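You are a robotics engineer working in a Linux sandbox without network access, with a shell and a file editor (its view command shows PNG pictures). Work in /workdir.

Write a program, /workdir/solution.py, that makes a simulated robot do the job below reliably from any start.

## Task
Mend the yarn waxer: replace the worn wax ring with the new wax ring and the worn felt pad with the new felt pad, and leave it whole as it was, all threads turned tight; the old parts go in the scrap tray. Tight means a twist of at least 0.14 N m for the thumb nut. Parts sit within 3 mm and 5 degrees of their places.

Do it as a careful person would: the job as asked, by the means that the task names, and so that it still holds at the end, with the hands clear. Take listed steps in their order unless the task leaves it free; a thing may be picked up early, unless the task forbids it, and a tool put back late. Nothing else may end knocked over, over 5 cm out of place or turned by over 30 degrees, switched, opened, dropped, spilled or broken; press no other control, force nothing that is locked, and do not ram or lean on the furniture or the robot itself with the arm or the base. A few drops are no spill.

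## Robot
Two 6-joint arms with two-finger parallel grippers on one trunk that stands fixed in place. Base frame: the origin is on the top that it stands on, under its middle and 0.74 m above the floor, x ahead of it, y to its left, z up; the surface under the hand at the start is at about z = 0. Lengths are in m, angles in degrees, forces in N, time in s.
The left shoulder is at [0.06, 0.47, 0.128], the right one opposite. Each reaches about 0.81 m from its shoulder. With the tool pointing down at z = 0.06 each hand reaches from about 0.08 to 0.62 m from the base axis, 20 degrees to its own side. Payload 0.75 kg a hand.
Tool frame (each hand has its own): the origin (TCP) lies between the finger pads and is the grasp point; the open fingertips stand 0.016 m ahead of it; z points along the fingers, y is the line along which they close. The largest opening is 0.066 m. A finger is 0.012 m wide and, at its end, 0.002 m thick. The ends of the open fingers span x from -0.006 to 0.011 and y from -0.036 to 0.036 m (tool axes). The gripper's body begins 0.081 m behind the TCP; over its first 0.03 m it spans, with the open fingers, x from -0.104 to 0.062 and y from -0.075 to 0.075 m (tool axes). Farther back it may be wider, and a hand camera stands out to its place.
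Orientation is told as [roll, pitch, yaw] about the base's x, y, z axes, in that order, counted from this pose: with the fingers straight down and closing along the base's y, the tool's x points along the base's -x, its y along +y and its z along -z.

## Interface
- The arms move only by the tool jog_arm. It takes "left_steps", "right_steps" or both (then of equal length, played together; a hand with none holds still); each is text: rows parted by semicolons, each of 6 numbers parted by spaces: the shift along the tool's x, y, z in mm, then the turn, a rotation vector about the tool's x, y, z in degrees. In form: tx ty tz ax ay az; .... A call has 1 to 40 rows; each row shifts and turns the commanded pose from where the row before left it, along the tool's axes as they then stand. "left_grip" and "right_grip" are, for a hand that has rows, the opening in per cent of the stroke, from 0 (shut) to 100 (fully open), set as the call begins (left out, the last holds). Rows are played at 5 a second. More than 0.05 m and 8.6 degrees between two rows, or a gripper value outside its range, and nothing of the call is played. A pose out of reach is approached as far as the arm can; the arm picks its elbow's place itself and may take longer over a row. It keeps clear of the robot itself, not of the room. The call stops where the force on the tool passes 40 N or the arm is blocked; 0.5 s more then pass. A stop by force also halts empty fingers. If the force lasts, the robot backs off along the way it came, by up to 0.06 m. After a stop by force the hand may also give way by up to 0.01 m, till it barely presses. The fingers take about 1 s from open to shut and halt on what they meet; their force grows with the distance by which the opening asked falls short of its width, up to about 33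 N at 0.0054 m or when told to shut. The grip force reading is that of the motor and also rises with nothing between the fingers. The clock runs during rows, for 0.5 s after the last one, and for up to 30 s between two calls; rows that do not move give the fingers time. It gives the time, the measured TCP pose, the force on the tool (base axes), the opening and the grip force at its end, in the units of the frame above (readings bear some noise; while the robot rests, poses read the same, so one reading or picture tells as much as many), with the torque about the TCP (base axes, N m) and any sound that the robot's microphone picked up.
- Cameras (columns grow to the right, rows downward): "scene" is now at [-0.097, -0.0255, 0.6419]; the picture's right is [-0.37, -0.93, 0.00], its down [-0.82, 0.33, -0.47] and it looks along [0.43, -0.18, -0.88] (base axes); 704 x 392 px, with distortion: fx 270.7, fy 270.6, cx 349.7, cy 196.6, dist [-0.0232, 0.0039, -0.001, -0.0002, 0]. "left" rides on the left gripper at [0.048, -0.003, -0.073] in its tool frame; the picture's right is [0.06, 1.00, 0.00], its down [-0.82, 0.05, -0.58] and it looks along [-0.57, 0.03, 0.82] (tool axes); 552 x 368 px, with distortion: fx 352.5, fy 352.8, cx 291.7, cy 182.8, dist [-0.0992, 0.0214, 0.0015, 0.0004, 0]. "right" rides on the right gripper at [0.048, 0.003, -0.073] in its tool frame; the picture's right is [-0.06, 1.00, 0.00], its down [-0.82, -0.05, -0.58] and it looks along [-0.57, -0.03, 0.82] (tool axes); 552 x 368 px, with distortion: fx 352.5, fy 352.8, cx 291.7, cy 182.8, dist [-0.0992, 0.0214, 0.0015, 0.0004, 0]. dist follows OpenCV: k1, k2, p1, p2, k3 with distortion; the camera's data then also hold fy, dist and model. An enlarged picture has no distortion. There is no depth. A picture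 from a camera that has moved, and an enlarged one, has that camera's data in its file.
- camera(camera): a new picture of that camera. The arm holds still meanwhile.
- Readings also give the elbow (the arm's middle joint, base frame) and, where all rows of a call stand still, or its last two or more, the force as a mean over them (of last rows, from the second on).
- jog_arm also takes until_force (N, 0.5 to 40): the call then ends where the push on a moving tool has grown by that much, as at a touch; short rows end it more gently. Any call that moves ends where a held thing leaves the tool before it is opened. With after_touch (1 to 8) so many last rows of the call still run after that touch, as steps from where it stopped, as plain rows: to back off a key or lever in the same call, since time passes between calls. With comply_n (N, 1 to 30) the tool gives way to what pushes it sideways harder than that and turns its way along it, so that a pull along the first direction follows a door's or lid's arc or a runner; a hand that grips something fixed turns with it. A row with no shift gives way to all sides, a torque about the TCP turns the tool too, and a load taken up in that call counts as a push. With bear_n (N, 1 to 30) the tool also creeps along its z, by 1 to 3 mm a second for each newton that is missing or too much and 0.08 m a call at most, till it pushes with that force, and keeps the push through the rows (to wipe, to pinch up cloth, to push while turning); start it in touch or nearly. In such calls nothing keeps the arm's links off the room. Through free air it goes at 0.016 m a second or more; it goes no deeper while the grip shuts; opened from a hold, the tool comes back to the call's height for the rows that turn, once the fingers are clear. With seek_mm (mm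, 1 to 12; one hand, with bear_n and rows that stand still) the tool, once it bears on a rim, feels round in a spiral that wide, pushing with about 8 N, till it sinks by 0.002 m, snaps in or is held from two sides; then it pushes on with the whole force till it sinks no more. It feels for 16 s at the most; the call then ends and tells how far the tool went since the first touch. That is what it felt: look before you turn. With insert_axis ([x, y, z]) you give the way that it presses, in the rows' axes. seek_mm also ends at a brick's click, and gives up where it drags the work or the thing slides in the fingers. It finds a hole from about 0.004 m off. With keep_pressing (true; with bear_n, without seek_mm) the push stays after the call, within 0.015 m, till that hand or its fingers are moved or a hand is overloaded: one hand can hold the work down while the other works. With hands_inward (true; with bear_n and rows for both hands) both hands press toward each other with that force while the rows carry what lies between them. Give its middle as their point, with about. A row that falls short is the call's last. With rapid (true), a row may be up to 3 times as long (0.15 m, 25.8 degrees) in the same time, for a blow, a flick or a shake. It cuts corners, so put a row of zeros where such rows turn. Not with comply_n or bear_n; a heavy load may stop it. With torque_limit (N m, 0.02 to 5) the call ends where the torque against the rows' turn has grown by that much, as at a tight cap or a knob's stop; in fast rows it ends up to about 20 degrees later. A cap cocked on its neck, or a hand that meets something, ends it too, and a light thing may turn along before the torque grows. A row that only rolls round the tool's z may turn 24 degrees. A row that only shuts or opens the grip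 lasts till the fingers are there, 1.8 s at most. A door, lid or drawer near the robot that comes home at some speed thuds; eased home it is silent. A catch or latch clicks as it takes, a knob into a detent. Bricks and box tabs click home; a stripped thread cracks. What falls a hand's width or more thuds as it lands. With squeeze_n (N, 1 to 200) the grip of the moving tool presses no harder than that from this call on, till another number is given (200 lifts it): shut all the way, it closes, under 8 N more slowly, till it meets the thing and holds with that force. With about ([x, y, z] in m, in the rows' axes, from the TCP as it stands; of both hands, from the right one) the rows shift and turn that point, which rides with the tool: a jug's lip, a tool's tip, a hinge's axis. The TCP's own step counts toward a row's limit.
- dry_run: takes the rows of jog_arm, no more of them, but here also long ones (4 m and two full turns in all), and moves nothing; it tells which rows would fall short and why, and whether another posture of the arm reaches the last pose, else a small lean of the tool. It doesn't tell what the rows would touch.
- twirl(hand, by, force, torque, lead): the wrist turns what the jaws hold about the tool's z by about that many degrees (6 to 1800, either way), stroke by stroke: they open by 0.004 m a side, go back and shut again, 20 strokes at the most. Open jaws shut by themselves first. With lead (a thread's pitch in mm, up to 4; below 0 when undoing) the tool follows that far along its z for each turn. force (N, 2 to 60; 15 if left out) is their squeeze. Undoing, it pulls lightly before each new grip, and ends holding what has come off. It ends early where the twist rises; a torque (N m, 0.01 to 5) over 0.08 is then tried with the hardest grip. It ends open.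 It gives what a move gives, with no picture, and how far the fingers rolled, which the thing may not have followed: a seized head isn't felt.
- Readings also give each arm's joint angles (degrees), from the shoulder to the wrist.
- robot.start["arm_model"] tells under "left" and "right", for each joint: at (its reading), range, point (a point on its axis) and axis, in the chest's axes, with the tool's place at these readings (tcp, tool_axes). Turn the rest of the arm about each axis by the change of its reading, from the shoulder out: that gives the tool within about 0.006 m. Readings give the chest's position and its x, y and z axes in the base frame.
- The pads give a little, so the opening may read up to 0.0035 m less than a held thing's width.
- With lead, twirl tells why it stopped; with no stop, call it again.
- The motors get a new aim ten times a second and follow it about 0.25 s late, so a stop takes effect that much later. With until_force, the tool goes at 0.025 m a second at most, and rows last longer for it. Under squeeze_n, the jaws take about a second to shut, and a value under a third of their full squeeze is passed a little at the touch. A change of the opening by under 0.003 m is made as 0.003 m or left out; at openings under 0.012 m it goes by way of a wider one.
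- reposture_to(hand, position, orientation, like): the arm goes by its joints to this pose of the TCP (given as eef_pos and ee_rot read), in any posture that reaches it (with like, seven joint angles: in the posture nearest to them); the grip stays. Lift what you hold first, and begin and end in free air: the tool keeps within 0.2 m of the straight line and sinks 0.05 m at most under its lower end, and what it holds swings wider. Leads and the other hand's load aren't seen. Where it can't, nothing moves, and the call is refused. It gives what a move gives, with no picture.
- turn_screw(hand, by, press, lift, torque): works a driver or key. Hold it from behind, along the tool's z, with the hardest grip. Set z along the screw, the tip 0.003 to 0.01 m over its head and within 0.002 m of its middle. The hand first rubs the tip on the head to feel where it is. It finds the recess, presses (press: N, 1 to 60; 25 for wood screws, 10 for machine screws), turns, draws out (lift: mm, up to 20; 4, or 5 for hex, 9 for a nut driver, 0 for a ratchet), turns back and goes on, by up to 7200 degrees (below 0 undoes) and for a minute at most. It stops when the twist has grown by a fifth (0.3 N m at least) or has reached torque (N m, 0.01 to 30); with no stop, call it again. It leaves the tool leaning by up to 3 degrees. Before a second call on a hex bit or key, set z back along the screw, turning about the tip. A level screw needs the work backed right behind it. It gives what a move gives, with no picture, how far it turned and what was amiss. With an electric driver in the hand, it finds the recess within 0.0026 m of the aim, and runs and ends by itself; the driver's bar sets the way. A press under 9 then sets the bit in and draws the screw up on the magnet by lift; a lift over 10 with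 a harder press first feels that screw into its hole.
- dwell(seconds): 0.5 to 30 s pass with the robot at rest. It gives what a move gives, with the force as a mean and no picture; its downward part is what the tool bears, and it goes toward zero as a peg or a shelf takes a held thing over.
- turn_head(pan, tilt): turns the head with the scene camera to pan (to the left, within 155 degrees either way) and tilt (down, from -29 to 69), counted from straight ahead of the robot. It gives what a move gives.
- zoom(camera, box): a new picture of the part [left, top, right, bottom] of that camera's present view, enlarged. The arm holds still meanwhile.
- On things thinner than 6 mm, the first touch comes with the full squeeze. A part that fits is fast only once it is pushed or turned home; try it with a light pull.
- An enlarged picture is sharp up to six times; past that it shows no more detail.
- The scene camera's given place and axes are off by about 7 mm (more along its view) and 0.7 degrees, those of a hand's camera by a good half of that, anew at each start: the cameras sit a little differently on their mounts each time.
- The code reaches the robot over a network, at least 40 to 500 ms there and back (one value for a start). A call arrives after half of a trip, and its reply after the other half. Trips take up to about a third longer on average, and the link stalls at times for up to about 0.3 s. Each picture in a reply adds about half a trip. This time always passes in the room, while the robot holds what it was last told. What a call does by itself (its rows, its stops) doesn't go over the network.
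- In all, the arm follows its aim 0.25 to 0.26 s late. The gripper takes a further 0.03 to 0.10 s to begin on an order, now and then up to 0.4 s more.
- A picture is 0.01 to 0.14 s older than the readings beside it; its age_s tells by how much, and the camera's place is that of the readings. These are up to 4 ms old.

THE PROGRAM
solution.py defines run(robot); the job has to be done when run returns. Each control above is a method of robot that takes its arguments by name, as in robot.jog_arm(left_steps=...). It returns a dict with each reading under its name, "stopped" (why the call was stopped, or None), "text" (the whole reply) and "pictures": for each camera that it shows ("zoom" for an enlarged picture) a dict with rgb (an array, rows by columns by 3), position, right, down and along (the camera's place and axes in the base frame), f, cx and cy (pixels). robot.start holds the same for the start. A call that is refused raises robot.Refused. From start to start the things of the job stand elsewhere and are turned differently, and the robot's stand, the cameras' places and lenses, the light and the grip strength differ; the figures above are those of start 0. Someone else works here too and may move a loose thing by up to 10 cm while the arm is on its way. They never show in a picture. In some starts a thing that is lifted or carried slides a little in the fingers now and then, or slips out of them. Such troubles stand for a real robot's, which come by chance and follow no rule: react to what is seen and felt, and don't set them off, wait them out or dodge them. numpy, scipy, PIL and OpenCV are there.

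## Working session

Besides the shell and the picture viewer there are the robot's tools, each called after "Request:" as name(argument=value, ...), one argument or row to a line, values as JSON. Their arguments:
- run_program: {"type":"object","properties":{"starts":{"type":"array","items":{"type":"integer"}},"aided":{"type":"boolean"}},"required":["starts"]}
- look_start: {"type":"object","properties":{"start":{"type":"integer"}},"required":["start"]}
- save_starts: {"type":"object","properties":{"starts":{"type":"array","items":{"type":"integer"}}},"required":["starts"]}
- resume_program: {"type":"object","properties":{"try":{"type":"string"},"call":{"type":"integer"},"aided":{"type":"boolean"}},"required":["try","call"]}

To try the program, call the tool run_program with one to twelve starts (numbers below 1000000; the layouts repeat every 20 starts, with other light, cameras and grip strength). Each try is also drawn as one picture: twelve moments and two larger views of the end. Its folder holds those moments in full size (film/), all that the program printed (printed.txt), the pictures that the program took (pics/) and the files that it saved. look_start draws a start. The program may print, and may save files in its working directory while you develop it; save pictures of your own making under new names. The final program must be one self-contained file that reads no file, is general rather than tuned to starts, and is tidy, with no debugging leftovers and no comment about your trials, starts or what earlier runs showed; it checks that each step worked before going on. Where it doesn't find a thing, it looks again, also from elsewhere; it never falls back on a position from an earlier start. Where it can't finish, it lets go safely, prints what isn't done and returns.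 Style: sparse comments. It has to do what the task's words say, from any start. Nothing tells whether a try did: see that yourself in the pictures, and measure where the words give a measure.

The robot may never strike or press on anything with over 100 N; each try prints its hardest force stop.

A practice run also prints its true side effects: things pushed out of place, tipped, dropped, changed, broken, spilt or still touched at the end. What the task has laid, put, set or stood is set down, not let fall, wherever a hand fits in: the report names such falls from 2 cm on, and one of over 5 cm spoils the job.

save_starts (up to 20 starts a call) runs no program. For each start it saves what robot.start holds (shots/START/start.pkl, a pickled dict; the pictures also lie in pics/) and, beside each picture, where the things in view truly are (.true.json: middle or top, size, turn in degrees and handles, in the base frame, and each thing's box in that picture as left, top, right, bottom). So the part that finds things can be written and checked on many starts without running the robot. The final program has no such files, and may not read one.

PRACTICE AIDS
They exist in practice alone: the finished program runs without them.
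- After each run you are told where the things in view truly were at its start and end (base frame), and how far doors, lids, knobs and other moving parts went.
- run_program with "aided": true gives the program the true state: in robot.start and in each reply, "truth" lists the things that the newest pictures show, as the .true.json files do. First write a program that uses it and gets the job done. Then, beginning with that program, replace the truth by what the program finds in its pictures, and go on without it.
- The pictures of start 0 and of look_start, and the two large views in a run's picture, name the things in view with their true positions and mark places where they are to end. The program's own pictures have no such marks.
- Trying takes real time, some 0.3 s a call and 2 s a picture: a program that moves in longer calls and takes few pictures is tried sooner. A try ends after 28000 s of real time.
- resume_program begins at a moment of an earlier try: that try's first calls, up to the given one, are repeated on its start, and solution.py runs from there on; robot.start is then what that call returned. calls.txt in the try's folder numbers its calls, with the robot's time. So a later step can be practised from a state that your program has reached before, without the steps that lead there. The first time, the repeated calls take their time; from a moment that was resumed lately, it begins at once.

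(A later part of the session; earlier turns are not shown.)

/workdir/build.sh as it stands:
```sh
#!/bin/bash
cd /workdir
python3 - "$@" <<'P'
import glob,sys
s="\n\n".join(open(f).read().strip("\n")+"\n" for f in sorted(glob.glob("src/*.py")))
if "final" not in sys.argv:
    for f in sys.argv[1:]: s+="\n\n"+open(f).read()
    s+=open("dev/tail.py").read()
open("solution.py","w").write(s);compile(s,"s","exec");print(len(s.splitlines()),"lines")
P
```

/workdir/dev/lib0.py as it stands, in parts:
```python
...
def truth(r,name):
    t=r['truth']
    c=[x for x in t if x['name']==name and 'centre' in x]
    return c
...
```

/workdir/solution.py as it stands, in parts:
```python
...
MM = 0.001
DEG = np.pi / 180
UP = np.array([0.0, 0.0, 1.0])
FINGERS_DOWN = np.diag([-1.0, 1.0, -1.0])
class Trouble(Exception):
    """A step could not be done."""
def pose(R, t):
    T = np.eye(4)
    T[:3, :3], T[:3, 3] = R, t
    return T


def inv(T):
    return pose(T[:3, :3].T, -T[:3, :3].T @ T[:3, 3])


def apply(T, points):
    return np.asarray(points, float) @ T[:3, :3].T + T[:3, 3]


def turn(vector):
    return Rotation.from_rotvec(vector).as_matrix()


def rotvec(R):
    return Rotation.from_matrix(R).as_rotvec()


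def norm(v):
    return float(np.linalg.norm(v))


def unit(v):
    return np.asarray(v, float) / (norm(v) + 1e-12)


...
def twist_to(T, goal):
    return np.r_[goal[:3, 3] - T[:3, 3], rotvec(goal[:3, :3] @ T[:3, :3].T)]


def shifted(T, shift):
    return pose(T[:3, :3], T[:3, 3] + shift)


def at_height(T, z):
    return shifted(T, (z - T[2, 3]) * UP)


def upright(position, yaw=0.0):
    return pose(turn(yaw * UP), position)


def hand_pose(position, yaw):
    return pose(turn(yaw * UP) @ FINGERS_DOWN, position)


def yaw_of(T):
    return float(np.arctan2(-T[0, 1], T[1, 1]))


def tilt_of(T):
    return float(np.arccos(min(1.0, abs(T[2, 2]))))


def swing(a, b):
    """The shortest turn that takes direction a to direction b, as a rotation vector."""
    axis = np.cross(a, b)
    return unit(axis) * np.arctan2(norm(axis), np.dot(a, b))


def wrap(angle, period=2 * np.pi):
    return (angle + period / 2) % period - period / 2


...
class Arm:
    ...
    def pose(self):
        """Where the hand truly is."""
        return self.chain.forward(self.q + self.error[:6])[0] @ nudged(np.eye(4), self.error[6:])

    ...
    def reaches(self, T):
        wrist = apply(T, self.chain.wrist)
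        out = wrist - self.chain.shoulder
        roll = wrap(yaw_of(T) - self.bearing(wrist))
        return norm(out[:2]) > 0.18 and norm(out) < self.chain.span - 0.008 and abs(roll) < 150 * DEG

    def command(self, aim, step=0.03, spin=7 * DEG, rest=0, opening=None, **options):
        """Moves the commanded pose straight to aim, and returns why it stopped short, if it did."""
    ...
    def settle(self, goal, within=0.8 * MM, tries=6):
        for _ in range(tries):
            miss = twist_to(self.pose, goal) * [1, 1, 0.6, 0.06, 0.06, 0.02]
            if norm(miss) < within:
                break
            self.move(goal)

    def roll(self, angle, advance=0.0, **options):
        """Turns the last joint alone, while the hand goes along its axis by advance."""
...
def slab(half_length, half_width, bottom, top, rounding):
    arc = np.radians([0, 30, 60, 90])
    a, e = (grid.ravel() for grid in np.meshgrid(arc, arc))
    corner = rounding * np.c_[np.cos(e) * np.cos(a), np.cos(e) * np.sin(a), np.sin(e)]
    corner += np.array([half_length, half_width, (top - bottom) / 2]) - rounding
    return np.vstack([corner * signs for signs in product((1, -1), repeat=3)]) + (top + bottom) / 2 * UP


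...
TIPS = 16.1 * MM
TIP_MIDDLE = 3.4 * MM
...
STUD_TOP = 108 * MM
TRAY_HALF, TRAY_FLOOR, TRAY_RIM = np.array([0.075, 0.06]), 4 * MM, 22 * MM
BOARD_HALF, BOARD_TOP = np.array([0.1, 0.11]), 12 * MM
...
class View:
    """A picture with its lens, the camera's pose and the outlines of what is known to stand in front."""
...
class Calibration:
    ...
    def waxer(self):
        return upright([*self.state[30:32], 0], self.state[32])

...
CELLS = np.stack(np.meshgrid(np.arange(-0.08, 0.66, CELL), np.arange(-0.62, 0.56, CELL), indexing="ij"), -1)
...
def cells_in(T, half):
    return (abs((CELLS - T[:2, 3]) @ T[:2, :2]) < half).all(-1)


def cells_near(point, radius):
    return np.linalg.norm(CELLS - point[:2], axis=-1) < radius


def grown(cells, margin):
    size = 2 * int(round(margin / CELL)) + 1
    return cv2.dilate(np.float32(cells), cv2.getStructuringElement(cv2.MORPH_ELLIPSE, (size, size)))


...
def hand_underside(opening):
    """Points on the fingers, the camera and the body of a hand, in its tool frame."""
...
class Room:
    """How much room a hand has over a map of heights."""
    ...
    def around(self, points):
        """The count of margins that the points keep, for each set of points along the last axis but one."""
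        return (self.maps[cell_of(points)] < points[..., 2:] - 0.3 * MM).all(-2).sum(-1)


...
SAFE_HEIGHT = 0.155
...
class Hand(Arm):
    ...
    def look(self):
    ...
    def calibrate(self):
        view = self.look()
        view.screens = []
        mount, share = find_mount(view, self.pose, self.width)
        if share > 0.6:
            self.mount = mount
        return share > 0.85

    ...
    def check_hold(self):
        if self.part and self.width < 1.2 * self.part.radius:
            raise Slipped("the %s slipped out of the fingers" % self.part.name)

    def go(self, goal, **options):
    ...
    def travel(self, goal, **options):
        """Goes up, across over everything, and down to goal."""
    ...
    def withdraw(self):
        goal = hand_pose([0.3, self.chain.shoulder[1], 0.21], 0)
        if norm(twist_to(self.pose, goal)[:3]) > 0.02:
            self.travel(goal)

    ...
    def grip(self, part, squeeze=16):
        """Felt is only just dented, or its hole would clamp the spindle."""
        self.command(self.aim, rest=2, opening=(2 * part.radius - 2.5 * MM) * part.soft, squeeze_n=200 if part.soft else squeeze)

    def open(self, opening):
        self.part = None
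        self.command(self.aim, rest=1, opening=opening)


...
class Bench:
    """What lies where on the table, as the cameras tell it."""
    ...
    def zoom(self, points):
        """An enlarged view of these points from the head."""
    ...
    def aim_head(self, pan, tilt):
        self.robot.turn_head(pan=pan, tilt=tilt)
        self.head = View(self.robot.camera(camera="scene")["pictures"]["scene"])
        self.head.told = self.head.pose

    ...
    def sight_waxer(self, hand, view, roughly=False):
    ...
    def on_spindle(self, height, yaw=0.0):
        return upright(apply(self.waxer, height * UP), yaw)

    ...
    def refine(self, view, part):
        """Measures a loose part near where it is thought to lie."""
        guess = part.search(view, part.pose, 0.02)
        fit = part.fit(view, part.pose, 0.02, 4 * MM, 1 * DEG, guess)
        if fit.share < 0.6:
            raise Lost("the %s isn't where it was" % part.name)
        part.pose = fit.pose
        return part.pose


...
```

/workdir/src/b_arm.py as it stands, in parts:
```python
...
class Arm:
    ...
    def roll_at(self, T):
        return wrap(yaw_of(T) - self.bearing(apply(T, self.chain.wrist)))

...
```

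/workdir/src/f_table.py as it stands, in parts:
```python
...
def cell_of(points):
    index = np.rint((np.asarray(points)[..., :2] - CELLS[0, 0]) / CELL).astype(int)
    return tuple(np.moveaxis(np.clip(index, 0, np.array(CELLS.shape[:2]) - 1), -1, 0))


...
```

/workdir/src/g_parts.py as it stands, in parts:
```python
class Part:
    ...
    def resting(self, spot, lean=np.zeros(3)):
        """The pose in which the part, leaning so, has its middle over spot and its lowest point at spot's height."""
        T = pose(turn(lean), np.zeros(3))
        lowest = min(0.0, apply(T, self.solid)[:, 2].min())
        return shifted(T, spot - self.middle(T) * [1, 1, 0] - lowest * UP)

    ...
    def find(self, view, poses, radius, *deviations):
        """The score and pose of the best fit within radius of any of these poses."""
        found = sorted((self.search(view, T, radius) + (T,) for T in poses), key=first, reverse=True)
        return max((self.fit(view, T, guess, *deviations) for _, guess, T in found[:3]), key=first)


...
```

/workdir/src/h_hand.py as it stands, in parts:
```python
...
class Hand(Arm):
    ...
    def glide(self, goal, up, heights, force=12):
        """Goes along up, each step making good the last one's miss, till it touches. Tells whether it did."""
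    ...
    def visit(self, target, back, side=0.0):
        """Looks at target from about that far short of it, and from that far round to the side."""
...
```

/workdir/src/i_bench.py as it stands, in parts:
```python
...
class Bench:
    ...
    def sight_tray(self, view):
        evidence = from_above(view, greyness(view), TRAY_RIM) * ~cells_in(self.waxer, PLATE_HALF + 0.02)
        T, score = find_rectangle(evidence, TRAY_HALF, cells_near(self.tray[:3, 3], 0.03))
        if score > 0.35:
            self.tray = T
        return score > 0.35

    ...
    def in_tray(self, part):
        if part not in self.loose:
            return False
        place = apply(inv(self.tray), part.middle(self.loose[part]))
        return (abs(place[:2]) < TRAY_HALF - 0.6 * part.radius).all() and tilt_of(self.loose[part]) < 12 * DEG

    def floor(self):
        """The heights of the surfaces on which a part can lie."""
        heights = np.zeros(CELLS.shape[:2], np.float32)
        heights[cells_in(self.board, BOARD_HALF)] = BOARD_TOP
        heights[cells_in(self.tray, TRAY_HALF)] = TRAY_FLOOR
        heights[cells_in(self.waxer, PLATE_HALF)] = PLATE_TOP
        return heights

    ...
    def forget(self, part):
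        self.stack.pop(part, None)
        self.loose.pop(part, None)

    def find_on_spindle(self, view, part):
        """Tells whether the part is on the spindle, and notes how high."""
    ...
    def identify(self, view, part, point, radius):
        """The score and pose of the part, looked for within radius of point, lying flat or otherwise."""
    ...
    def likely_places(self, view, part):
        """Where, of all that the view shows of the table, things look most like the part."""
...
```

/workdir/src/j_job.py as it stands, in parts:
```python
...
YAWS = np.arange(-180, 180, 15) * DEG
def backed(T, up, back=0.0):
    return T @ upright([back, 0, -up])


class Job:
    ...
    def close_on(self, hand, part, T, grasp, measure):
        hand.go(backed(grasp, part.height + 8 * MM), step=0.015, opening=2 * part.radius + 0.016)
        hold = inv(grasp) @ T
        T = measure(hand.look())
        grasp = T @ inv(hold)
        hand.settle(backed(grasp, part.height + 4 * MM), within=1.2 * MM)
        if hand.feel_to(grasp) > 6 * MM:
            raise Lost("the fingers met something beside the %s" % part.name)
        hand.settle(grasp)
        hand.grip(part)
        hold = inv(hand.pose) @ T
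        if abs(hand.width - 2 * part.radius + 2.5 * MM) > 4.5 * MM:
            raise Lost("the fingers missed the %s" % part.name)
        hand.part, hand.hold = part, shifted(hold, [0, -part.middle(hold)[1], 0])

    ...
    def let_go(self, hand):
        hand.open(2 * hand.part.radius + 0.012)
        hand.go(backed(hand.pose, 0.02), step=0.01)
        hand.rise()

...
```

```bash
cd /workdir && cat > src/j_handling.py <<'E'
HEAD_POSES = [(-5, 62), (-25, 58), (15, 58), (-5, 48)]
TRAY_SPOTS = np.array(list(product([-25, 25, -40, 40], [0, -15, 15], [TRAY_FLOOR / MM]))) * MM


class Handling:
    """Finding, taking and setting down parts."""

    def __init__(self, robot):
        self.bench = Bench(robot)
        self.right, self.left = self.hands = self.bench.hands
        self.misses = []

    def holder(self, part):
        return next((hand for hand in self.hands if hand.part is part), None)

    def make_way_for(self, hand):
        (self.left if hand is self.right else self.right).withdraw()

    def survey(self):
        for hand in self.hands:
            hand.withdraw()
        if self.bench.head and self.bench.survey():
            return
        for pan, tilt in HEAD_POSES:
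            self.bench.aim_head(pan, tilt)
            if self.bench.survey():
                return
        raise Trouble("the waxer and the tray can't be seen")

    def look_at_waxer(self, hand, back=0.07):
        self.make_way_for(hand)
        for attempt, side in enumerate(np.radians([0, 0, 40])):
            if attempt == 1:
                self.survey()
            view = hand.visit(self.bench.waxer[:3, 3], 0.18 if hand.part else back, side)
            if self.bench.sight_waxer(hand, view):
                return view
        raise Trouble("the waxer can't be made out from near")

    def look_for(self, part, last_seen=None):
        """Finds a part anew: from the head, then with the hands' cameras."""
        bench = self.bench
        bench.forget(part)
        if bench.find_on_spindle(bench.close_up, part) or self.spot(part, bench.overview):
            return
        targets = [bench.waxer[:3, 3], bench.board[:3, 3], bench.tray[:3, 3]]
        for target, side in product(targets if last_seen is None else [last_seen] + targets, np.radians([0, 60])):
            hand = self.left if target[1] > 0.04 else self.right
            self.make_way_for(hand)
            view = hand.visit(target, 0.1, side)
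            if (bench.sight_waxer(hand, view) and bench.find_on_spindle(view, part)) or self.spot(part, view):
                return
        raise Trouble("the %s can't be found" % part.name)

    def spot(self, part, view):
        """Tells whether the view shows the part lying somewhere. Places where a hand has missed it count for less."""
        bench, found = self.bench, [(0.0, None)]
        for point in bench.likely_places(view, part):
            near = bench.zoom(point + slab(0.05, 0.05, -0.01, 0.02, 0.005)) if view is bench.overview else view
            score, T = bench.identify(near, part, point, 0.015)
            found.append((score - 0.15 * sum(p is part and norm(q - point) < 0.025 for p, q in self.misses), T))
        score, T = max(found, key=first)
        if score > SEEN:
            bench.loose[part] = T
        return score > SEEN

    @staticmethod
    def grasp(part, T, yaw=0.0, pitch=0.0):
        """The hand's pose that has the part at T across a diameter, with the fingertips just clear of its underside."""
        depth = part.height / 2 - part.gap + 3 * MM * abs(np.sin(pitch))
        R = T[:3, :3] @ turn(yaw * UP) @ FINGERS_DOWN @ turn([0, pitch, 0])
        return pose(R, part.middle(T) - R @ [TIP_MIDDLE, 0, TIPS - depth])

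    @staticmethod
    def best_pose(hand, room, choices, opening):
        """Of these (cost, pose) the pose within reach that has most room for its cost, if any."""
        points = hand_underside(opening)
        usable = [(room.around(apply(T, points)) - 0.6 * abs(hand.roll_at(T)) - cost, T) for cost, T in choices
                  if T[2, 2] < -np.cos(48 * DEG) and all(map(hand.reaches, (T, at_height(T, SAFE_HEIGHT))))]
        return max(usable, key=first)[1] if usable else None

    def plan_grasp(self, hand, part):
        T = self.bench.loose[part]
        pitches = np.radians([0] if tilt_of(T) < 7 * DEG else [0, -30, 30, -60, 60, -90, 90])
        choices = [(3 * abs(pitch), self.grasp(part, T, yaw, pitch)) for yaw, pitch in product(YAWS, pitches)]
        choices = [(cost + 12 * abs(grasp[2, 1]) + tilt_of(grasp), grasp) for cost, grasp in choices]
        return self.best_pose(hand, self.bench.room(but=part), choices, 2 * part.radius + 0.016)

    def close_on(self, hand, part, T, grasp, measure):
        """Takes hold of the part at T. measure(view) gives its pose once more, from just above it."""
        hold = inv(grasp) @ T
        clear = TIPS - apply(hold, part.solid)[:, 2].min() + 4 * MM
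        hand.go(backed(grasp, clear + 8 * MM), opening=2 * part.radius + 0.016)
        T = measure(hand.look())
        grasp = T @ inv(hold)
        if hand.glide(grasp, -grasp[:3, 2], (clear, 5 * MM, 0)) and norm(twist_to(hand.pose, grasp)[:3]) > 2.5 * MM:
            raise Trouble("the fingers met something beside the %s" % part.name)
        hand.settle(grasp, 1.6 * MM)
        hand.grip(part)
        if abs(hand.width - 2 * part.radius + 2.5 * MM) > 4.5 * MM:
            raise Trouble("the fingers missed the %s" % part.name)
        hold = inv(hand.pose) @ T
        hand.part, hand.hold = part, shifted(hold, [0, -part.middle(hold)[1], 0])

    def pick(self, hand, part, grasp):
        bench = self.bench
        self.make_way_for(hand)
        hand.travel(backed(grasp, 0.055, 0.02), opening=hand.STROKE)
        point = part.middle(bench.loose[part])
        score, T = bench.identify(hand.look(), part, point, 0.025)
        if score < SEEN:
            self.misses.append((part, point))
            raise Trouble("the %s isn't where it was" % part.name)
        bench.loose[part] = T
        grasp = self.plan_grasp(hand, part)
        if grasp is None:
            return
        if norm(twist_to(hand.pose, grasp)[3:]) > 20 * DEG:
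            hand.travel(backed(grasp, 0.055))

        def measure(view):
            score, near = part.find(view, [T], 8 * MM, 4 * MM, 3 * MM, (1 if tilt_of(T) < 7 * DEG else 4) * DEG)
            if score < SEEN:
                raise Trouble("the %s isn't where it was" % part.name)
            return near
        self.close_on(hand, part, T, grasp, measure)
        del bench.loose[part]
        hand.go(shifted(hand.pose, 0.02 * UP), step=0.01)
        hand.look()

    def free_spots(self, part, hands):
        """Places on bare wood or on the board where these hands can set the part down and take it up."""
        bench = self.bench
        heights, points = bench.heights(but=part), hand_underside(2 * part.radius + 0.016)
        room, margin = Room(heights), part.radius + 0.012
        board = cells_in(bench.board, BOARD_HALF - margin) & (grown(heights > BOARD_TOP + MM, margin) == 0)
        usable = (board | (grown(~bench.wood | (heights > 0), margin) == 0)) & (CELLS[..., 0] > 0.05)
        for hand in hands:
            usable &= cells_near(hand.chain.shoulder, 0.535) & ~cells_near(hand.chain.shoulder, 0.23)
        spots = np.dstack([CELLS, heights])[::4, ::4][usable[::4, ::4]]
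        merit = -8 * np.linalg.norm(spots - bench.waxer[:3, 3], axis=1) - 1.0 * (spots[:, 2] > 0)
        if len(hands) == 1:
            merit -= 3 * (np.linalg.norm(spots - self.left.chain.shoulder, axis=1) < 0.6)
        for hand in hands:
            bearing = np.arctan2(*(spots - hand.chain.shoulder).T[1::-1])
            merit += np.max([room.around(apply(self.grasp(part, np.eye(4), yaw), points) + spots[:, None])
                             - 0.6 * abs(wrap(yaw - bearing)) for yaw in YAWS[::2]], axis=0)
        return spots[np.argsort(-merit)[:3]]

    def set_down(self, hand, spots):
        """Sets the held part down on the best of these spots, as flat as a lean of the hand can make it."""
        bench, part = self.bench, hand.part

        def over(spot, yaw):
            lean = swing(hand.hold[:3, 2], -UP)
            T = pose(turn(yaw * UP) @ FINGERS_DOWN @ turn(unit(lean) * min(norm(lean), 35 * DEG)), np.zeros(3))
            held = T @ hand.hold
            return shifted(T, part.middle(part.resting(spot, rotvec(held[:3, :3]))) - part.middle(held))

        choices = [(0.02 * i, over(spot, yaw)) for i, spot in enumerate(spots) for yaw in YAWS]
        goal = self.best_pose(hand, bench.room(but=part), choices, 2 * part.radius + 0.012)
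        if goal is None:
            raise Trouble("there is no place for the %s" % part.name)
        spot = min(spots, key=lambda spot: norm(spot - part.middle(goal @ hand.hold)))
        hand.travel(shifted(goal, 0.035 * UP))
        hand.look()
        goal = over(spot, yaw_of(goal))
        touched = hand.glide(goal, UP, np.array([14, 4, -8, -18]) * MM, force=10)
        if not touched or hand.pose[2, 3] > goal[2, 3] + 8 * MM:
            raise Trouble("the place for the %s isn't clear" % part.name)
        bench.loose[part] = upright(part.middle(hand.pose @ hand.hold) * [1, 1, 0] + spot[2] * UP)
        hand.let_go()
E
rm src/j_job.py
cat > src/k_job.py <<'E'
PITCH = 1 * MM
STROKE_TURN = 168 * DEG
STROKE_RISE = PITCH * STROKE_TURN / (2 * np.pi)
THREAD = 6.5 * MM
TIGHT = 0.22


class Job(Handling):
    """The work on the waxer. Each step tells whether it is seen to be done, and else works toward that."""

    def __init__(self, robot):
        super().__init__(robot)
        self.tight = False

    def get_bearings(self):
        for hand in self.hands:
            hand.withdraw()
            for yaw in np.radians([-20, 20, 0]):
                if hand.calibrate():
                    break
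                hand.go(hand_pose(hand.pose[:3, 3], yaw))
        self.survey()
        for hand in (self.left, self.right):
            self.look_at_waxer(hand, back=0.11)
        self.survey()
        for part in (self.bench.ring, self.bench.pad):
            self.look_for(part)

    def over_spindle(self, hand, height):
        """The hand's pose that has the held part upright on the spindle's line, at this height."""
        now = hand.pose @ hand.hold
        return pose(turn(swing(now[:3, 2], UP)) @ now[:3, :3], apply(self.bench.waxer, height * UP)) @ inv(hand.hold)

    def held_height(self, hand):
        return (inv(self.bench.waxer) @ hand.pose @ hand.hold)[2, 3]

    def slide(self, hand, end, force=12):
        """Takes the held part along the spindle in short steps. Tells whether it met something."""
        start = self.held_height(hand)
        heights = np.linspace(start, end, int(abs(end - start) / 0.012) + 2)[1:]
        return hand.glide(self.over_spindle(hand, 0), self.bench.waxer[:3, 2], heights, force)

    def take_hold(self, hand, part):
        """Grips the topmost part on the spindle."""
        bench = self.bench
        self.look_at_waxer(hand)
        yaw = hand.bearing(bench.waxer[:3, 3])
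        T = bench.on_spindle(bench.stack[part], yaw)
        hand.go(at_height(self.grasp(part, T), STUD_TOP + TIPS + 0.02))

        def measure(view):
            if not bench.sight_waxer(hand, view):
                raise Trouble("the waxer isn't where it was")
            return bench.on_spindle(bench.stack[part], yaw)
        self.close_on(hand, part, T, self.grasp(part, T), measure)

    def draw_off(self, hand):
        part = hand.part
        if self.slide(hand, STUD_TOP + 0.01, force=15) and self.slide(hand, STUD_TOP + 0.01, force=10):
            self.lower(hand)
            raise Trouble("the %s doesn't come off the spindle" % part.name)
        del self.bench.stack[part]
        hand.look()

    def lower(self, hand):
        """Slides the held part down the spindle till it bears, and lets go there."""
        part = hand.part
        if not self.slide(hand, part.seat - 9 * MM, force=10) or self.held_height(hand) < part.seat - 7 * MM:
            raise Trouble("the %s doesn't come to its seat" % part.name)
        self.bench.stack[part] = max(part.seat, self.held_height(hand))
        hand.let_go()

    def fetch(self, part, hands):
        """Gets the part squarely into one of these hands, by way of the table where need be."""
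        bench = self.bench
        for _ in range(8):
            hand = self.holder(part)
            if hand in hands and tilt_of(hand.hold) < 12 * DEG:
                return hand
            if hand:
                self.set_down(hand, self.free_spots(part, {hand, self.right}))
            elif part is bench.nut and part in bench.stack:
                self.unscrew()
            elif part in bench.stack:
                self.take_hold(self.right, part)
                self.draw_off(self.right)
            else:
                grasps = ((hand, self.plan_grasp(hand, part)) for hand in self.hands)
                hand, grasp = next((pair for pair in grasps if pair[1] is not None), (None, None))
                if hand is None:
                    raise Trouble("the %s is out of reach" % part.name)
                self.pick(hand, part, grasp)
        raise Trouble("the %s can't be held squarely" % part.name)

    def bring_over_stud(self, hand):
        bench = self.bench
        for again in (False, True):
            if again:
                self.look_at_waxer(hand)
            level = hand_pose(bench.waxer[:3, 3] + SAFE_HEIGHT * UP, hand.bearing(bench.waxer[:3, 3]))
            hand.travel(shifted(level, -level[:3, :3] @ hand.hold[:3, 3] * [1, 1, 0]))
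            hand.go(self.over_spindle(hand, STUD_TOP + 0.018))
            if bench.sight_waxer(hand, hand.look()):
                hand.glide(self.over_spindle(hand, 0), UP, STUD_TOP + np.array([0.012, 0.007, 0.003]))
                return
        raise Trouble("the waxer isn't where it was")

    def seek(self, hand):
        hand.command(hand.aim, rest=2, bear_n=5, seek_mm=3)
        hand.check_hold()

    def put_on(self, hand):
        part = hand.part
        self.bring_over_stud(hand)
        if self.slide(hand, 0.089) and not part.soft:
            self.seek(hand)
            self.slide(hand, 0.089)
        if part.soft:
            hand.look()
        if self.held_height(hand) > 0.094:
            raise Trouble("the %s doesn't go on the spindle" % part.name)
        self.lower(hand)

    def stroke_middle(self):
        """The yaw about which the right hand has most room to turn the nut."""
        hand, room = self.right, self.bench.room(spindle=False)
        centre, points = apply(self.bench.waxer, 0.108 * UP), hand_underside(0.045)
        bearing = hand.bearing(centre)
        sweep = np.linspace(-0.5, 0.5, 13) * STROKE_TURN

        def merit(middle):
            rooms = [room.around(apply(hand_pose(centre, middle + yaw), points)) for yaw in sweep]
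            return min(rooms) - abs(middle - bearing + 25 * DEG)
        return max(bearing + np.arange(-60, 61, 10) * DEG, key=merit)

    def grip_nut(self, yaw):
        """Takes the nut on the stud with the last joint's axis on the spindle's."""
        hand, nut = self.right, self.bench.nut
        T = self.bench.on_spindle(self.bench.stack[nut], yaw)
        grasp = T @ pose(FINGERS_DOWN, (TIPS + nut.gap) * UP)
        if hand.pose[2, 3] > grasp[2, 3] + 0.01:
            hand.travel(backed(grasp, 0.032), opening=0.046)
            hand.glide(grasp, UP, (0.021, 0.006, 0))
        else:
            hand.open(0.042)
            hand.roll(hand.roll_at(hand.pose) - hand.roll_at(grasp), spin=22 * DEG)
        hand.settle(grasp, 1.4 * MM)
        hand.grip(nut, 200)
        if abs(hand.width - 2 * nut.radius + 1.5 * MM) > 3.5 * MM:
            raise Trouble("the fingers missed the thumb nut")
        hold = inv(hand.pose) @ T
        hand.part, hand.hold = nut, shifted(hold, [0, -hold[1, 3], 0])

    def nut_lifts(self):
        """Tries the held nut with a light pull."""
        hand, start = self.right, self.right.pose
        hand.step(shifted(start, 5 * MM * UP), step=0.003, until_force=20)
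        if hand.pose[2, 3] - start[2, 3] > 2.5 * MM:
            return True
        hand.step(start, step=0.003, until_force=30)
        return False

    def unscrew(self):
        hand, stack, nut = self.right, self.bench.stack, self.bench.nut
        self.look_at_waxer(hand)
        middle = self.stroke_middle()
        for stroke in range(24):
            self.grip_nut(middle - STROKE_TURN / 2)
            hand.roll(-STROKE_TURN, -STROKE_RISE, spin=(8 if stroke == 0 else 21) * DEG)
            stack[nut] = min(stack[nut] + STROKE_RISE, nut.seat + THREAD)
            if stack[nut] > nut.seat + THREAD - 0.6 * MM and self.nut_lifts():
                if not self.slide(hand, STUD_TOP + 0.01):
                    del stack[nut]
                    hand.look()
                    return
                self.slide(hand, stack[nut])
        raise Trouble("the thumb nut doesn't come off")

    def start_nut(self):
        hand, nut = self.fetch(self.bench.nut, [self.right]), self.bench.nut
        self.bring_over_stud(hand)
        self.slide(hand, nut.seat, force=10)
        if self.held_height(hand) > nut.seat + THREAD + 2 * MM:
            self.seek(hand)
        if abs(self.held_height(hand) - nut.seat - THREAD) > 2.5 * MM:
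            raise Trouble("the thumb nut doesn't go on the stud")
        self.bench.stack[nut] = nut.seat + THREAD

    def screw_down(self):
        """Turns the nut down, and then on in small steps till the twist has grown enough."""
        hand, stack, nut = self.right, self.bench.stack, self.bench.nut
        middle, idle = self.stroke_middle(), []
        for _ in range(24):
            self.grip_nut(middle + STROKE_TURN / 2)
            start = hand.roll_at(hand.pose)
            hand.step(shifted(hand.pose, -1 * MM * UP), until_force=8)
            stopped = hand.roll(STROKE_TURN - 30 * DEG, STROKE_RISE, torque_limit=0.12,
                                spin=(21 if stack[nut] > nut.seat + 2 * MM else 8) * DEG)
            stack[nut] = max(stack[nut] - PITCH * (start - hand.roll_at(hand.pose)) / (2 * np.pi), nut.seat)
            if not stopped and hand.twist > -0.16:
                idle.append(-hand.twist)
                continue
            for _ in range(12):
                if -hand.twist - np.clip(np.median(idle or [0.06]), 0.03, 0.09) > TIGHT:
                    hand.let_go()
                    self.tight = True
                    return
                hand.roll(4 * DEG, rest=1)
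        raise Trouble("the thumb nut doesn't come tight")

    def park(self, part):
        if part in self.bench.loose:
            return True
        self.set_down(self.fetch(part, [self.right]), self.free_spots(part, [self.right]))

    def look_into_tray(self):
        hand, bench = self.right, self.bench
        self.make_way_for(hand)
        view = hand.visit(bench.tray[:3, 3], 0.1)
        if not bench.sight_tray(view):
            self.survey()
        return view

    def scrap(self, part):
        bench = self.bench
        if bench.in_tray(part):
            score, T = bench.identify(self.look_into_tray(), part, part.middle(bench.loose[part]), 0.02)
            if score < SEEN:
                raise Trouble("the %s can't be seen in the tray" % part.name)
            bench.loose[part] = T
            return bench.in_tray(part)
        hand = self.fetch(part, [self.right])
        self.look_into_tray()
        self.set_down(hand, apply(bench.tray, TRAY_SPOTS))

    def height_seen(self, part):
        """How far above its seat the part is seen on the spindle."""
        if not self.bench.find_on_spindle(self.look_at_waxer(self.right), part):
            raise Trouble("the %s can't be seen on the spindle" % part.name)
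        return self.bench.stack[part] - part.seat

    def install(self, part):
        bench = self.bench
        if part not in bench.stack:
            near = self.left.reaches(hand_pose(bench.waxer[:3, 3] + (SAFE_HEIGHT + 0.04) * UP, self.left.bearing(bench.waxer[:3, 3])))
            self.put_on(self.fetch(part, self.hands[:1 + near]))
        elif self.height_seen(part) > 2.5 * MM:
            self.take_hold(self.right, part)
            self.lower(self.right)
        else:
            bench.stack[part] = part.seat
            return True

    def fasten(self, nut):
        if nut not in self.bench.stack:
            self.start_nut()
        elif self.height_seen(nut) < 2.5 * MM and self.tight:
            return True
        elif self.tight:
            self.tight = False
            self.unscrew()
            return False
        self.screw_down()

    def recover(self, part):
        """Gets the hands clear and looks at everything anew."""
        bench = self.bench
        hand = min(self.hands, key=lambda hand: norm(hand.pose[:2, 3] - bench.waxer[:2, 3]))
        last_seen = bench.loose[part][:3, 3] if part in bench.loose else hand.pose[:3, 3] * [1, 1, 0]
        if hand.part and part in bench.stack:
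            hand.let_go()
        for hand in self.hands:
            if not hand.part and hand.width < 2 * part.radius + 0.01:
                hand.open(2 * part.radius + 0.012)
        self.survey()
        if not self.holder(part):
            self.look_for(part, last_seen)

    def manage(self, step, part):
        troubles = []
        for _ in range(20):
            try:
                if troubles and troubles[-1]:
                    self.recover(part)
                    troubles.append(None)
                if step(part):
                    return
            except Trouble as trouble:
                print("Looking again:", trouble)
                troubles.append(trouble)
        raise Trouble("the %s can't be brought to its place" % part.name)

    def mend(self):
        bench = self.bench
        self.get_bearings()
        steps = [(self.park, bench.nut), (self.park, bench.weight), (self.scrap, bench.old_pad),
                 (self.park, bench.disc), (self.scrap, bench.old_ring)]
        steps += [(self.install, part) for part in (bench.ring, bench.disc, bench.pad, bench.weight)]
        steps += [(self.fasten, bench.nut), (self.scrap, bench.old_pad), (self.scrap, bench.old_ring)]
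        for step, part in steps:
            self.manage(step, part)
        for hand in self.hands:
            hand.withdraw()


def run(robot):
    Job(robot).mend()
E
cat > dev/tail.py <<'E'


# ---- development logging, not part of the solution ----
import pickle as _pickle, traceback as _tb, time as _time, sys as _sys
np.set_printoptions(precision=1, suppress=True, linewidth=200)
_LOG = []
_OUT = open("log.txt", "w")
def _say(*a): print(*a, file=_OUT, flush=True)
class _Spy:
    def __init__(s, robot): s.r, s.start, s.Refused, s.n, s.truth = robot, robot.start, robot.Refused, 0, {}; s.keep(robot.start); s.last = robot.start
    def keep(s, reply):
        for t in reply.get("truth") or []:
            if "centre" in t: s.truth[t["name"] + (" L" if t["name"] == "porcelain disc" and abs(t["centre"][2] - .039) < .002 else "")] = t
    def __getattr__(s, name):
        def call(**k):
            s.n += 1
            if s.n > _MAXN: raise RuntimeError("too many calls")
            reply = getattr(s.r, name)(**k); s.keep(reply); s.last = reply
            if name == "jog_arm":
                side = "right" if "right_steps" in k else "left"
                rows = np.array([r.split() for r in k[side + "_steps"].split(";")], float)
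                _say("   #%d %s" % (s.n, side[0]), rows.sum(0), {a: round(b, 2) for a, b in k.items() if "steps" not in a} or "", "p", np.array(reply[side + "_eef_pos"]) * 1e3,
                     "F", np.array(reply[side + "_ft_force"]), "tz %.2f w %.1f/%.1f" % (reply[side + "_wrist_torque"][2], reply[side + "_gripper_width"] * 1e3, reply[side + "_gripper_force"]),
                     ("STOP " + reply["stopped"].split("):")[-1].split(";")[0][:60]) if reply["stopped"] else "", "".join(" SOUND " + l for l in reply["text"].split("\n") if "sound" in l.lower() or "heard" in l.lower()))
            if name in ("camera", "zoom"): s.pic = list(reply["pictures"].values())[0]; s.picn = s.n; _say("   #%d" % s.n, name, k)
            return reply
        return call
_MAXN = globals().get("_MAXN", 1300)
def _wrap(cls, name, after=None):
    f = getattr(cls, name)
    def g(self, *a, **k):
        if not after: _say(name, *[getattr(x, "name", getattr(x, "side", "")) for x in a], "(after #%d)" % _SPY.n)
        r = f(self, *a, **k)
        if after: after(self, r, *a, **k)
        return r
    setattr(cls, name, g)
_vinit = View.__init__
def _vinit2(self, picture):
    _vinit(self, picture); self.pic, self.n, self.truth = picture, _SPY.n, dict(_SPY.truth)
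View.__init__ = _vinit2
def _entry(view, **k):
    _LOG.append(dict(n=view.n, pic=view.pic, pose=view.pose, screens=list(view.screens), truth=view.truth, **k))
def _true(view, part):
    t = view.truth.get({"new wax ring": "wax ring", "new felt pad": "felt pad"}.get(part.name, part.name))
    return np.array(t["centre"]) if t else np.full(3, np.nan)
def _find(self, r, view, poses, radius, *dev):
    how = _sys._getframe(2).f_code.co_name
    _say("  find[%d]" % view.n, how, self.name, len(poses), "score %.2f" % r[0], "at", r[1][:3, 3] * 1e3, "moved", (r[1] - poses[0])[:3, 3] * 1e3, "tilt %.0f" % np.degrees(tilt_of(r[1])), "-true", (self.middle(r[1]) - _true(view, self)) * 1e3)
    _entry(view, kind="part", how=how, name=self.name, T=poses[0], poses=poses, radius=radius, dev=dev, fit=r[1], score=r[0], hands={h.side: (h.pose, h.width, getattr(h.part, "name", None)) for h in _JOB.hands})
def _sight(self, r, view, camera, guess=None):
    t = view.truth.get("yarn waxer")
    _say("  waxer[%d]" % view.n, r, "rough" if guess is not None else "", *((self.waxer[:3, 3] * 1e3, "tilt %.2f" % np.degrees(tilt_of(self.waxer)), "-true", (self.waxer[:2, 3] - t["centre"][:2]) * 1e3 if t else "") if r else ()))
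    _entry(view, kind="waxer", ok=r, T=self.waxer if r else self.calibration.waxer, stack={p.name: h for p, h in self.stack.items()})
def _survey(self, r):
    _say("  survey", r, *((self.tray[:2, 3] * 1e3, self.board[:2, 3] * 1e3) if self.tray is not None else ()))
    _entry(self.overview, kind="survey", ok=r, T=self.waxer, tray=self.tray, board=self.board, wood=self.wood, tall=self.tall)
def _tray(self, r, view):
    t = view.truth.get("scrap tray")
    _say("  tray[%d]" % view.n, r, self.tray[:2, 3] * 1e3, "-true", (self.tray[:2, 3] - t["centre"][:2]) * 1e3 if t else "")
    _entry(view, kind="tray", ok=r, T=self.tray, waxer=self.waxer)
def _move(self, r, goal, **k):
    _say("        miss", twist_to(goal, self.pose)[:3] * 1e3, "lag", np.degrees(self.lag)[:5].round(2).tolist(), "s", self.strain[:5])
_wrap(Arm, "move", _move); _wrap(Part, "find", _find); _wrap(Bench, "sight", _sight); _wrap(Bench, "survey", _survey); _wrap(Bench, "sight_tray", _tray)
for _c in (Handling, Job):
    for _n in [n for n, f in vars(_c).items() if callable(f) and n[0] != "_" and n not in ("grasp", "best_pose", "over_spindle", "plan_grasp", "holder", "make_way_for", "held_height", "manage", "free_spots", "stroke_middle")]: _wrap(_c, _n)
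_init = Job.__init__
def _init2(self, robot):
    global _JOB
    _JOB = self; _init(self, robot)
Job.__init__ = _init2
_tinit = Trouble.__init__
def _tinit2(self, *a):
    _tinit(self, *a); _say("TROUBLE", *a, "(after #%d)" % _SPY.n)
Trouble.__init__ = _tinit2
_run = run
def run(robot):
    global _SPY
    _SPY = _Spy(robot); t0 = _time.time(); c0 = _time.process_time()
    try: _run(_SPY)
    except Exception: _say(_tb.format_exc()); print(_tb.format_exc().strip().split("\n")[-1][-200:], "after", _SPY.n)
    _say("real %.0f cpu %.0f" % (_time.time() - t0, _time.process_time() - c0))
    _pickle.dump(_LOG, open("log.pkl", "wb"))
E
cat > dev/x_bear.py <<'E'
def _mend(self): self.get_bearings()
Job.mend = _mend
E
./build.sh dev/x_bear.py && python3 -m pyflakes solution.py 2>/dev/null | head
```

```text
1588 lines
```

Request:
run_program(
  starts=[3,13],
  aided=true,
)

```text
start 3: the program ran to its end; ended at 34 s after 24 calls; force stops 0; side effects: none; picture: runs/031_start3/film.png
truly, at the start (base frame, m): yarn waxer middle [0.219, -0.12, 0.054], turned -106.0 degrees; porcelain disc middle [0.219, -0.12, 0.039], turned -106.0 degrees; wax ring middle [0.17, 0.129, 0.02], turned 136.0 degrees; porcelain disc middle [0.219, -0.12, 0.064], turned -106.0 degrees; felt pad middle [0.262, 0.141, 0.017], turned 138.0 degrees; brass weight middle [0.219, -0.12, 0.086], turned -106.0 degrees; thumb nut middle [0.219, -0.12, 0.105], turned -106.0 degrees; scrap tray top [0.218, -0.345, 0.004], turned -83.0 degrees; scrap tray middle [0.218, -0.345, 0.011], turned -83.0 degrees; leaflet middle [0.431, -0.123, 0.133], turned -90.0 degrees; waxer parts board middle [0.198, 0.15, 0.006], turned -89.0 degrees
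truly, at the end (base frame, m): yarn waxer middle [0.219, -0.12, 0.054], turned -106.0 degrees; porcelain disc middle [0.219, -0.12, 0.039], turned -106.0 degrees; wax ring middle [0.17, 0.129, 0.02], turned 136.0 degrees; porcelain disc middle [0.219, -0.12, 0.064], turned -106.0 degrees; felt pad middle [0.262, 0.141, 0.017], turned 138.0 degrees; brass weight middle [0.219, -0.12, 0.086], turned -106.0 degrees; thumb nut middle [0.219, -0.12, 0.105], turned -106.0 degrees; worn wax ring middle [0.219, -0.12, 0.052], turned -106.0 degrees; worn felt pad middle [0.219, -0.12, 0.073], turned -106.0 degrees; scrap tray top [0.218, -0.345, 0.004], turned -83.0 degrees; scrap tray middle [0.218, -0.345, 0.011], turned -83.0 degrees; leaflet middle [0.431, -0.123, 0.133], turned -90.0 degrees; waxer parts board middle [0.198, 0.15, 0.006], turned -89.0 degrees

start 13: the program ran to its end; ended at 34 s after 24 calls; force stops 0; side effects: none; picture: runs/031_start13/film.png
truly, at the start (base frame, m): yarn waxer middle [0.349, -0.011, 0.054], turned -97.0 degrees; porcelain disc middle [0.349, -0.011, 0.039], turned -97.0 degrees; wax ring middle [0.229, 0.171, 0.017], turned 132.0 degrees; porcelain disc middle [0.349, -0.011, 0.064], turned -97.0 degrees; felt pad middle [0.245, 0.281, 0.017], turned -46.0 degrees; brass weight middle [0.349, -0.011, 0.086], turned -97.0 degrees; thumb nut middle [0.349, -0.011, 0.105], turned -97.0 degrees; worn wax ring middle [0.349, -0.011, 0.052], turned -97.0 degrees; worn felt pad middle [0.349, -0.011, 0.073], turned -97.0 degrees; scrap tray top [0.315, -0.289, 0.004], turned -96.0 degrees; waxer parts board middle [0.345, 0.255, 0.006], turned -90.0 degrees; leaflet middle [0.557, -0.103, 0.133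], turned -81.0 degrees; scrap tray middle [0.315, -0.289, 0.011], turned -96.0 degrees
truly, at the end (base frame, m): yarn waxer middle [0.349, -0.011, 0.054], turned -97.0 degrees; porcelain disc middle [0.349, -0.011, 0.039], turned -97.0 degrees; wax ring middle [0.229, 0.171, 0.017], turned 132.0 degrees; porcelain disc middle [0.349, -0.011, 0.064], turned -97.0 degrees; felt pad middle [0.245, 0.281, 0.017], turned -46.0 degrees; brass weight middle [0.349, -0.011, 0.086], turned -97.0 degrees; thumb nut middle [0.349, -0.011, 0.105], turned -97.0 degrees; worn wax ring middle [0.349, -0.011, 0.052], turned -97.0 degrees; worn felt pad middle [0.349, -0.011, 0.073], turned -97.0 degrees; scrap tray top [0.315, -0.289, 0.004], turned -96.0 degrees; scrap tray middle [0.315, -0.289, 0.011], turned -96.0 degrees; waxer parts board middle [0.345, 0.255, 0.006], turned -90.0 degrees
```

```bash
cd /workdir && for r in 031_start3 031_start13; do grep -E "^  (find|waxer|survey|tray)|^real|TROUBLE" runs/$r/log.txt | sed -E 's/ +/ /g'; echo; done; wc -l src/*.py | tail -1; wc -l solution.py
```

```text
 waxer[8] True rough [ 210.2 -127.1 0. ] tilt 0.00 -true [-8.8 -7.1]
 survey True [ 207.5 -350. ] [192.5 142.5]
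 waxer[10] False 
 waxer[10] True rough [ 213.4 -123.6 -0. ] tilt 0.00 -true [-5.6 -3.6]
 waxer[13] True [ 219.4 -122. 0. ] tilt 0.00 -true [ 0.4 -2. ]
 waxer[16] True rough [ 219.1 -122. 0. ] tilt 0.00 -true [ 0.1 -2. ]
 survey True [ 217.5 -345. ] [197.5 147.5]
 find[16] find_on_spindle new wax ring 21 score 0.05 at [ 219. -122.1 82.5] moved [-0.1 -0.1 38.4] tilt 0 -true [ 49. -251.1 70.5]
 find[17] identify new wax ring 5 score 1.10 at [173.1 128.3 6.2] moved [ 0.8 0.1 -5.8] tilt 1 -true [ 3. -0.8 -5.8]
 find[17] identify new wax ring 48 score 1.18 at [173.1 128.4 6.6] moved [ 0.8 -2.5 -5.6] tilt 3 -true [ 2.8 -0.9 -5.4]
 find[18] identify new wax ring 5 score 0.15 at [ 253.3 -135.5 16.7] moved [ 4.4 -2.5 -0.6] tilt 0 -true [ 83.3 -264.5 4.7]
 find[18] identify new wax ring 48 score 0.17 at [ 241.3 -118.9 21.1] moved [-7.6 11.4 6.3] tilt 66 -true [ 75.1 -254.1 4.4]
 find[19] identify new wax ring 5 score 0.00 at [262.6 140.9 -0.8] moved [ 2.8 3. -12.8] tilt 0 -true [ 92.6 11.9 -12.8]
 find[19] identify new wax ring 48 score 0.03 at [254.2 123.4 24. ] moved [ -5.6 -17.2 11.8] tilt 65 -true [87.7 0.8 7.3]
 find[20] identify new wax ring 5 score 0.08 at [ 243.9 -132.6 26. ] moved [ 15.4 -16.1 8.7] tilt 1 -true [ 73.9 -261.5 14. ]
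 find[20] identify new wax ring 48 score 0.11 at [ 227.1 -125.7 33.7] moved [ -1.3 -11.9 18.9] tilt 61 -true [ 63.5 -257.5 17.7]
 find[16] find_on_spindle new felt pad 13 score 0.11 at [ 219.4 -122.1 102.3] moved [ 0.3 -0.1 33.3] tilt 0 -true [ -42.6 -263.1 89.8]
 find[21] identify new felt pad 5 score 0.99 at [264.7 140.1 7.6] moved [ 1.9 2. -4.4] tilt 0 -true [ 2.7 -0.9 -4.9]
 find[21] identify new felt pad 48 score 1.00 at [266.9 141. 3.8] moved [ 4.1 1.4 -7.4] tilt 2 -true [ 4.8 -0.1 -8.7]
 find[22] identify new felt pad 5 score -0.00 at [ 275.5 -144.2 12.6] moved [-4.1 1.1 12.6] tilt 0 -true [ 13.5 -285.3 0.1]
 find[22] identify new felt pad 48 score 0.07 at [ 266.4 -149.7 12.4] moved [-13.2 -5.9 7.2] tilt 87 -true [ 2.2 -294.6 -4.8]
 find[23] identify new felt pad 5 score 0.03 at [ 239.9 -130.2 28.4] moved [-6.7 1.1 11.1] tilt 0 -true [ -22.1 -271.2 15.9]
 find[23] identify new felt pad 48 score 0.11 at [ 233.1 -132.2 20.4] moved [-13.5 -2.4 6.5] tilt 62 -true [ -24.9 -273.4 5.5]
 find[24] identify new felt pad 5 score 0.01 at [357.8 10.7 -7.4] moved [ 3.8 1. -7.4] tilt 0 -true [ 95.8 -130.3 -19.9]
 find[24] identify new felt pad 48 score 0.09 at [362.7 18.3 24.4] moved [ 8.7 7.1 19.1] tilt 87 -true [ 101. -127.2 7.6]
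real 29 cpu 10

 waxer[8] True rough [340.4 -6.5 0. ] tilt 0.00 -true [-8.6 4.5]
 survey True [ 307.5 -282.5] [332.5 260. ]
 waxer[10] False 
 waxer[10] True rough [338.1 -16.8 -0. ] tilt 0.00 -true [-10.9 -5.8]
 waxer[13] False 
 waxer[13] True rough [345. -10.1 0. ] tilt 0.01 -true [-4. 0.9]
 waxer[16] True rough [344.8 -10.3 -0. ] tilt 0.01 -true [-4.2 0.7]
 survey True [ 315. -287.5] [335. 255.]
 find[16] find_on_spindle new wax ring 21 score 0.07 at [345. -10.3 73.2] moved [ 0.1 0. 29.2] tilt 0 -true [ 115.9 -181.3 64.2]
 find[17] identify new wax ring 5 score 0.42 at [226.9 173.3 -0.5] moved [ 0.3 0.5 -12.5] tilt 1 -true [-2. 2.4 -9.5]
 find[17] identify new wax ring 48 score 1.09 at [227.4 170.9 9.1] moved [ 0.9 -4.7 -3. ] tilt 35 -true [-6.1 -0.2 -1.3]
 find[18] identify new wax ring 5 score 0.01 at [240.9 280.4 -1.4] moved [ 7.5 3.4 -13.4] tilt 0 -true [ 11.9 109.4 -10.4]
 find[18] identify new wax ring 48 score 0.13 at [215.2 261.5 24.2] moved [-18.2 -18.1 12. ] tilt 64 -true [-6.6 90.5 10.7]
 find[19] identify new wax ring 5 score 0.11 at [409.8 -10.3 -13.3] moved [ 9.1 1. -13.3] tilt 0 -true [ 180.7 -181.3 -22.3]
 find[19] identify new wax ring 48 score 0.18 at [399.6 -10.4 4.8] moved [-1.1 -1.8 -1.4] tilt 19 -true [ 167.9 -181.4 -4.7]
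 find[20] identify new wax ring 5 score 0.08 at [382. -11. 23.5] moved [17.7 -3.1 6.2] tilt 0 -true [ 153. -181.9 14.5]
 find[20] identify new wax ring 48 score 0.13 at [374.3 -15.9 43.2] moved [ 10. -10.8 28.4] tilt 64 -true [ 141.4 -180.8 29.7]
 find[16] find_on_spindle new felt pad 13 score 0.14 at [344.8 -10.5 69.4] moved [ 0. -0.1 0.4] tilt 0 -true [ 99.8 -291.5 56.9]
 find[21] identify new felt pad 5 score 1.07 at [240.2 283.4 5.4] moved [ 3.8 3.6 -6.6] tilt 0 -true [-4.8 2.4 -7.1]
 find[21] identify new felt pad 48 score 1.07 at [240.3 283.6 5.1] moved [ 3.9 2.2 -6.1] tilt 1 -true [-4.7 2.5 -7.4]
 find[22] identify new felt pad 5 score 0.02 at [412.1 -9.5 7.7] moved [-18.5 0.5 7.7] tilt 0 -true [ 167.1 -290.5 -4.8]
 find[22] identify new felt pad 48 score 0.04 at [421.2 -10.2 27.7] moved [-9.4 -1.8 22.4] tilt 90 -true [ 171.7 -291.2 10.6]
 find[23] identify new felt pad 5 score 0.03 at [373.4 -9.5 31.6] moved [-11.3 -0.6 14.3] tilt 1 -true [ 128.4 -290.6 19.1]
 find[23] identify new felt pad 48 score 0.07 at [391.3 -29.2 23.4] moved [ 6.6 -21.8 9.5] tilt 90 -true [ 146.5 -305.7 6.4]
 find[24] identify new felt pad 5 score 0.00 at [ 370.5 -108.1 5.2] moved [ 7.5 -1.3 -12.1] tilt 0 -true [ 125.5 -389.1 -7.3]
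 find[24] identify new felt pad 48 score 0.12 at [ 351.5 -109.5 30.2] moved [-11.6 -4.3 16.3] tilt 88 -true [ 106.2 -395. 13.4]
real 28 cpu 11

 1483 total
1588 solution.py
```

```bash
cd /workdir && cat > dev/sub.py <<'E'
def sub(path, a, b):
    path='/workdir/src/'+path
    s=open(path).read(); assert s.count(a)==1, (path, s.count(a), a); open(path,'w').write(s.replace(a,b))
E
python3 - <<'E'
exec(open('/workdir/dev/sub.py').read())
sub('j_handling.py','''norm(q - point) < 0.025 for p, q in self.misses), T))
        score, T = max(found, key=first)
        if score > SEEN:
            bench.loose[part] = T
''','''norm(q - point) < 0.025 for p, q in self.misses), T))
            if found[-1][0] > 2 * SEEN:
                break
        score, T = max(found, key=first)
        if score > SEEN:
            point = part.middle(T)
            bench.loose[part] = part.resting(point * [1, 1, 0] + bench.floor()[cell_of(point)] * UP, rotvec(T[:3, :3]))
''')
E
cat > dev/brief.sh <<'E'
#!/bin/bash
# brief.sh RUN [pattern]
grep -E "${2:-^  (find|waxer|survey|tray)|^real|TROUBLE|SOUND}" /workdir/runs/$1/log.txt | sed -E 's/ +/ /g; s/\[ /[/g; s/ \]/]/g; s/\. / /g; s/\.\]/]/g' | cut -c1-200
E
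chmod +x dev/brief.sh; ./build.sh
```

```text
1587 lines
```

Request:
run_program(
  starts=[1],
  aided=true,
)

```text
start 1: the program ran to its end; ended at 429 s after 276 calls; force stops 0; side effects: none; picture: runs/032_start1/film.png
truly, at the start (base frame, m): yarn waxer middle [0.156, -0.09, 0.054], turned -99.0 degrees; porcelain disc middle [0.156, -0.09, 0.039], turned -99.0 degrees; wax ring middle [0.133, 0.153, 0.02], turned -90.0 degrees; porcelain disc middle [0.156, -0.09, 0.064], turned -99.0 degrees; felt pad middle [0.214, 0.185, 0.017], turned -132.0 degrees; brass weight middle [0.156, -0.09, 0.086], turned -99.0 degrees; thumb nut middle [0.156, -0.09, 0.105], turned -99.0 degrees; scrap tray top [0.218, -0.33, 0.004], turned -60.0 degrees; leaflet middle [0.502, -0.116, 0.133], turned -92.0 degrees; waxer parts board middle [0.229, 0.171, 0.006], turned -101.0 degrees; scrap tray middle [0.218, -0.33, 0.011], turned -60.0 degrees
truly, at the end (base frame, m): yarn waxer middle [0.155, -0.092, 0.054], turned -99.0 degrees; porcelain disc middle [0.155, -0.092, 0.04], turned -98.0 degrees; wax ring middle [0.133, 0.153, 0.02], turned -90.0 degrees; porcelain disc middle [0.155, -0.092, 0.065], turned -98.0 degrees; felt pad middle [0.214, 0.185, 0.017], turned -132.0 degrees; brass weight middle [0.246, -0.188, 0.008], turned -111.0 degrees; thumb nut middle [0.264, -0.145, 0.01], turned -15.0 degrees; worn wax ring middle [0.155, -0.092, 0.052], turned -98.0 degrees; worn felt pad middle [0.155, -0.092, 0.074], turned -88.0 degrees; scrap tray top [0.218, -0.33, 0.004], turned -60.0 degrees; scrap tray middle [0.218, -0.33, 0.011], turned -60.0 degrees; waxer parts board middle [0.229, 0.171, 0.006], turned -101.0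 degrees; leaflet middle [0.502, -0.116, 0.133], turned -92.0 degrees
Looking again: the worn felt pad slipped out of the fingers
Looking again: the worn felt pad is out of reach
Looking again: the worn felt pad is out of reach
Looking again: the worn felt pad is out of reach
Looking again: the worn felt pad is out of reach
Looking again: the worn felt pad is out of reach
Looking again: the worn felt pad is out of reach
Looking again: the worn felt pad is out of reach
Looking again: the worn felt pad is out of reach
Looking again: the worn felt pad is out of reach
Looking again: the worn felt pad is out of reach
Looking again: the worn felt pad is out of reach
Looking again: the worn felt pad is out of reach
Looking again: the worn felt pad is out of reach
Looking again: the worn felt pad is out of reach
Looking again: the worn felt pad is out of reach
Looking again: the worn felt pad is out of reach
Looking again: the worn felt pad is out of reach
Looking again: the worn felt pad is out of reach
Looking again: the worn felt pad is out of reach
<run_path>.Trouble: the worn felt pad can't be brought to its place after 276
```

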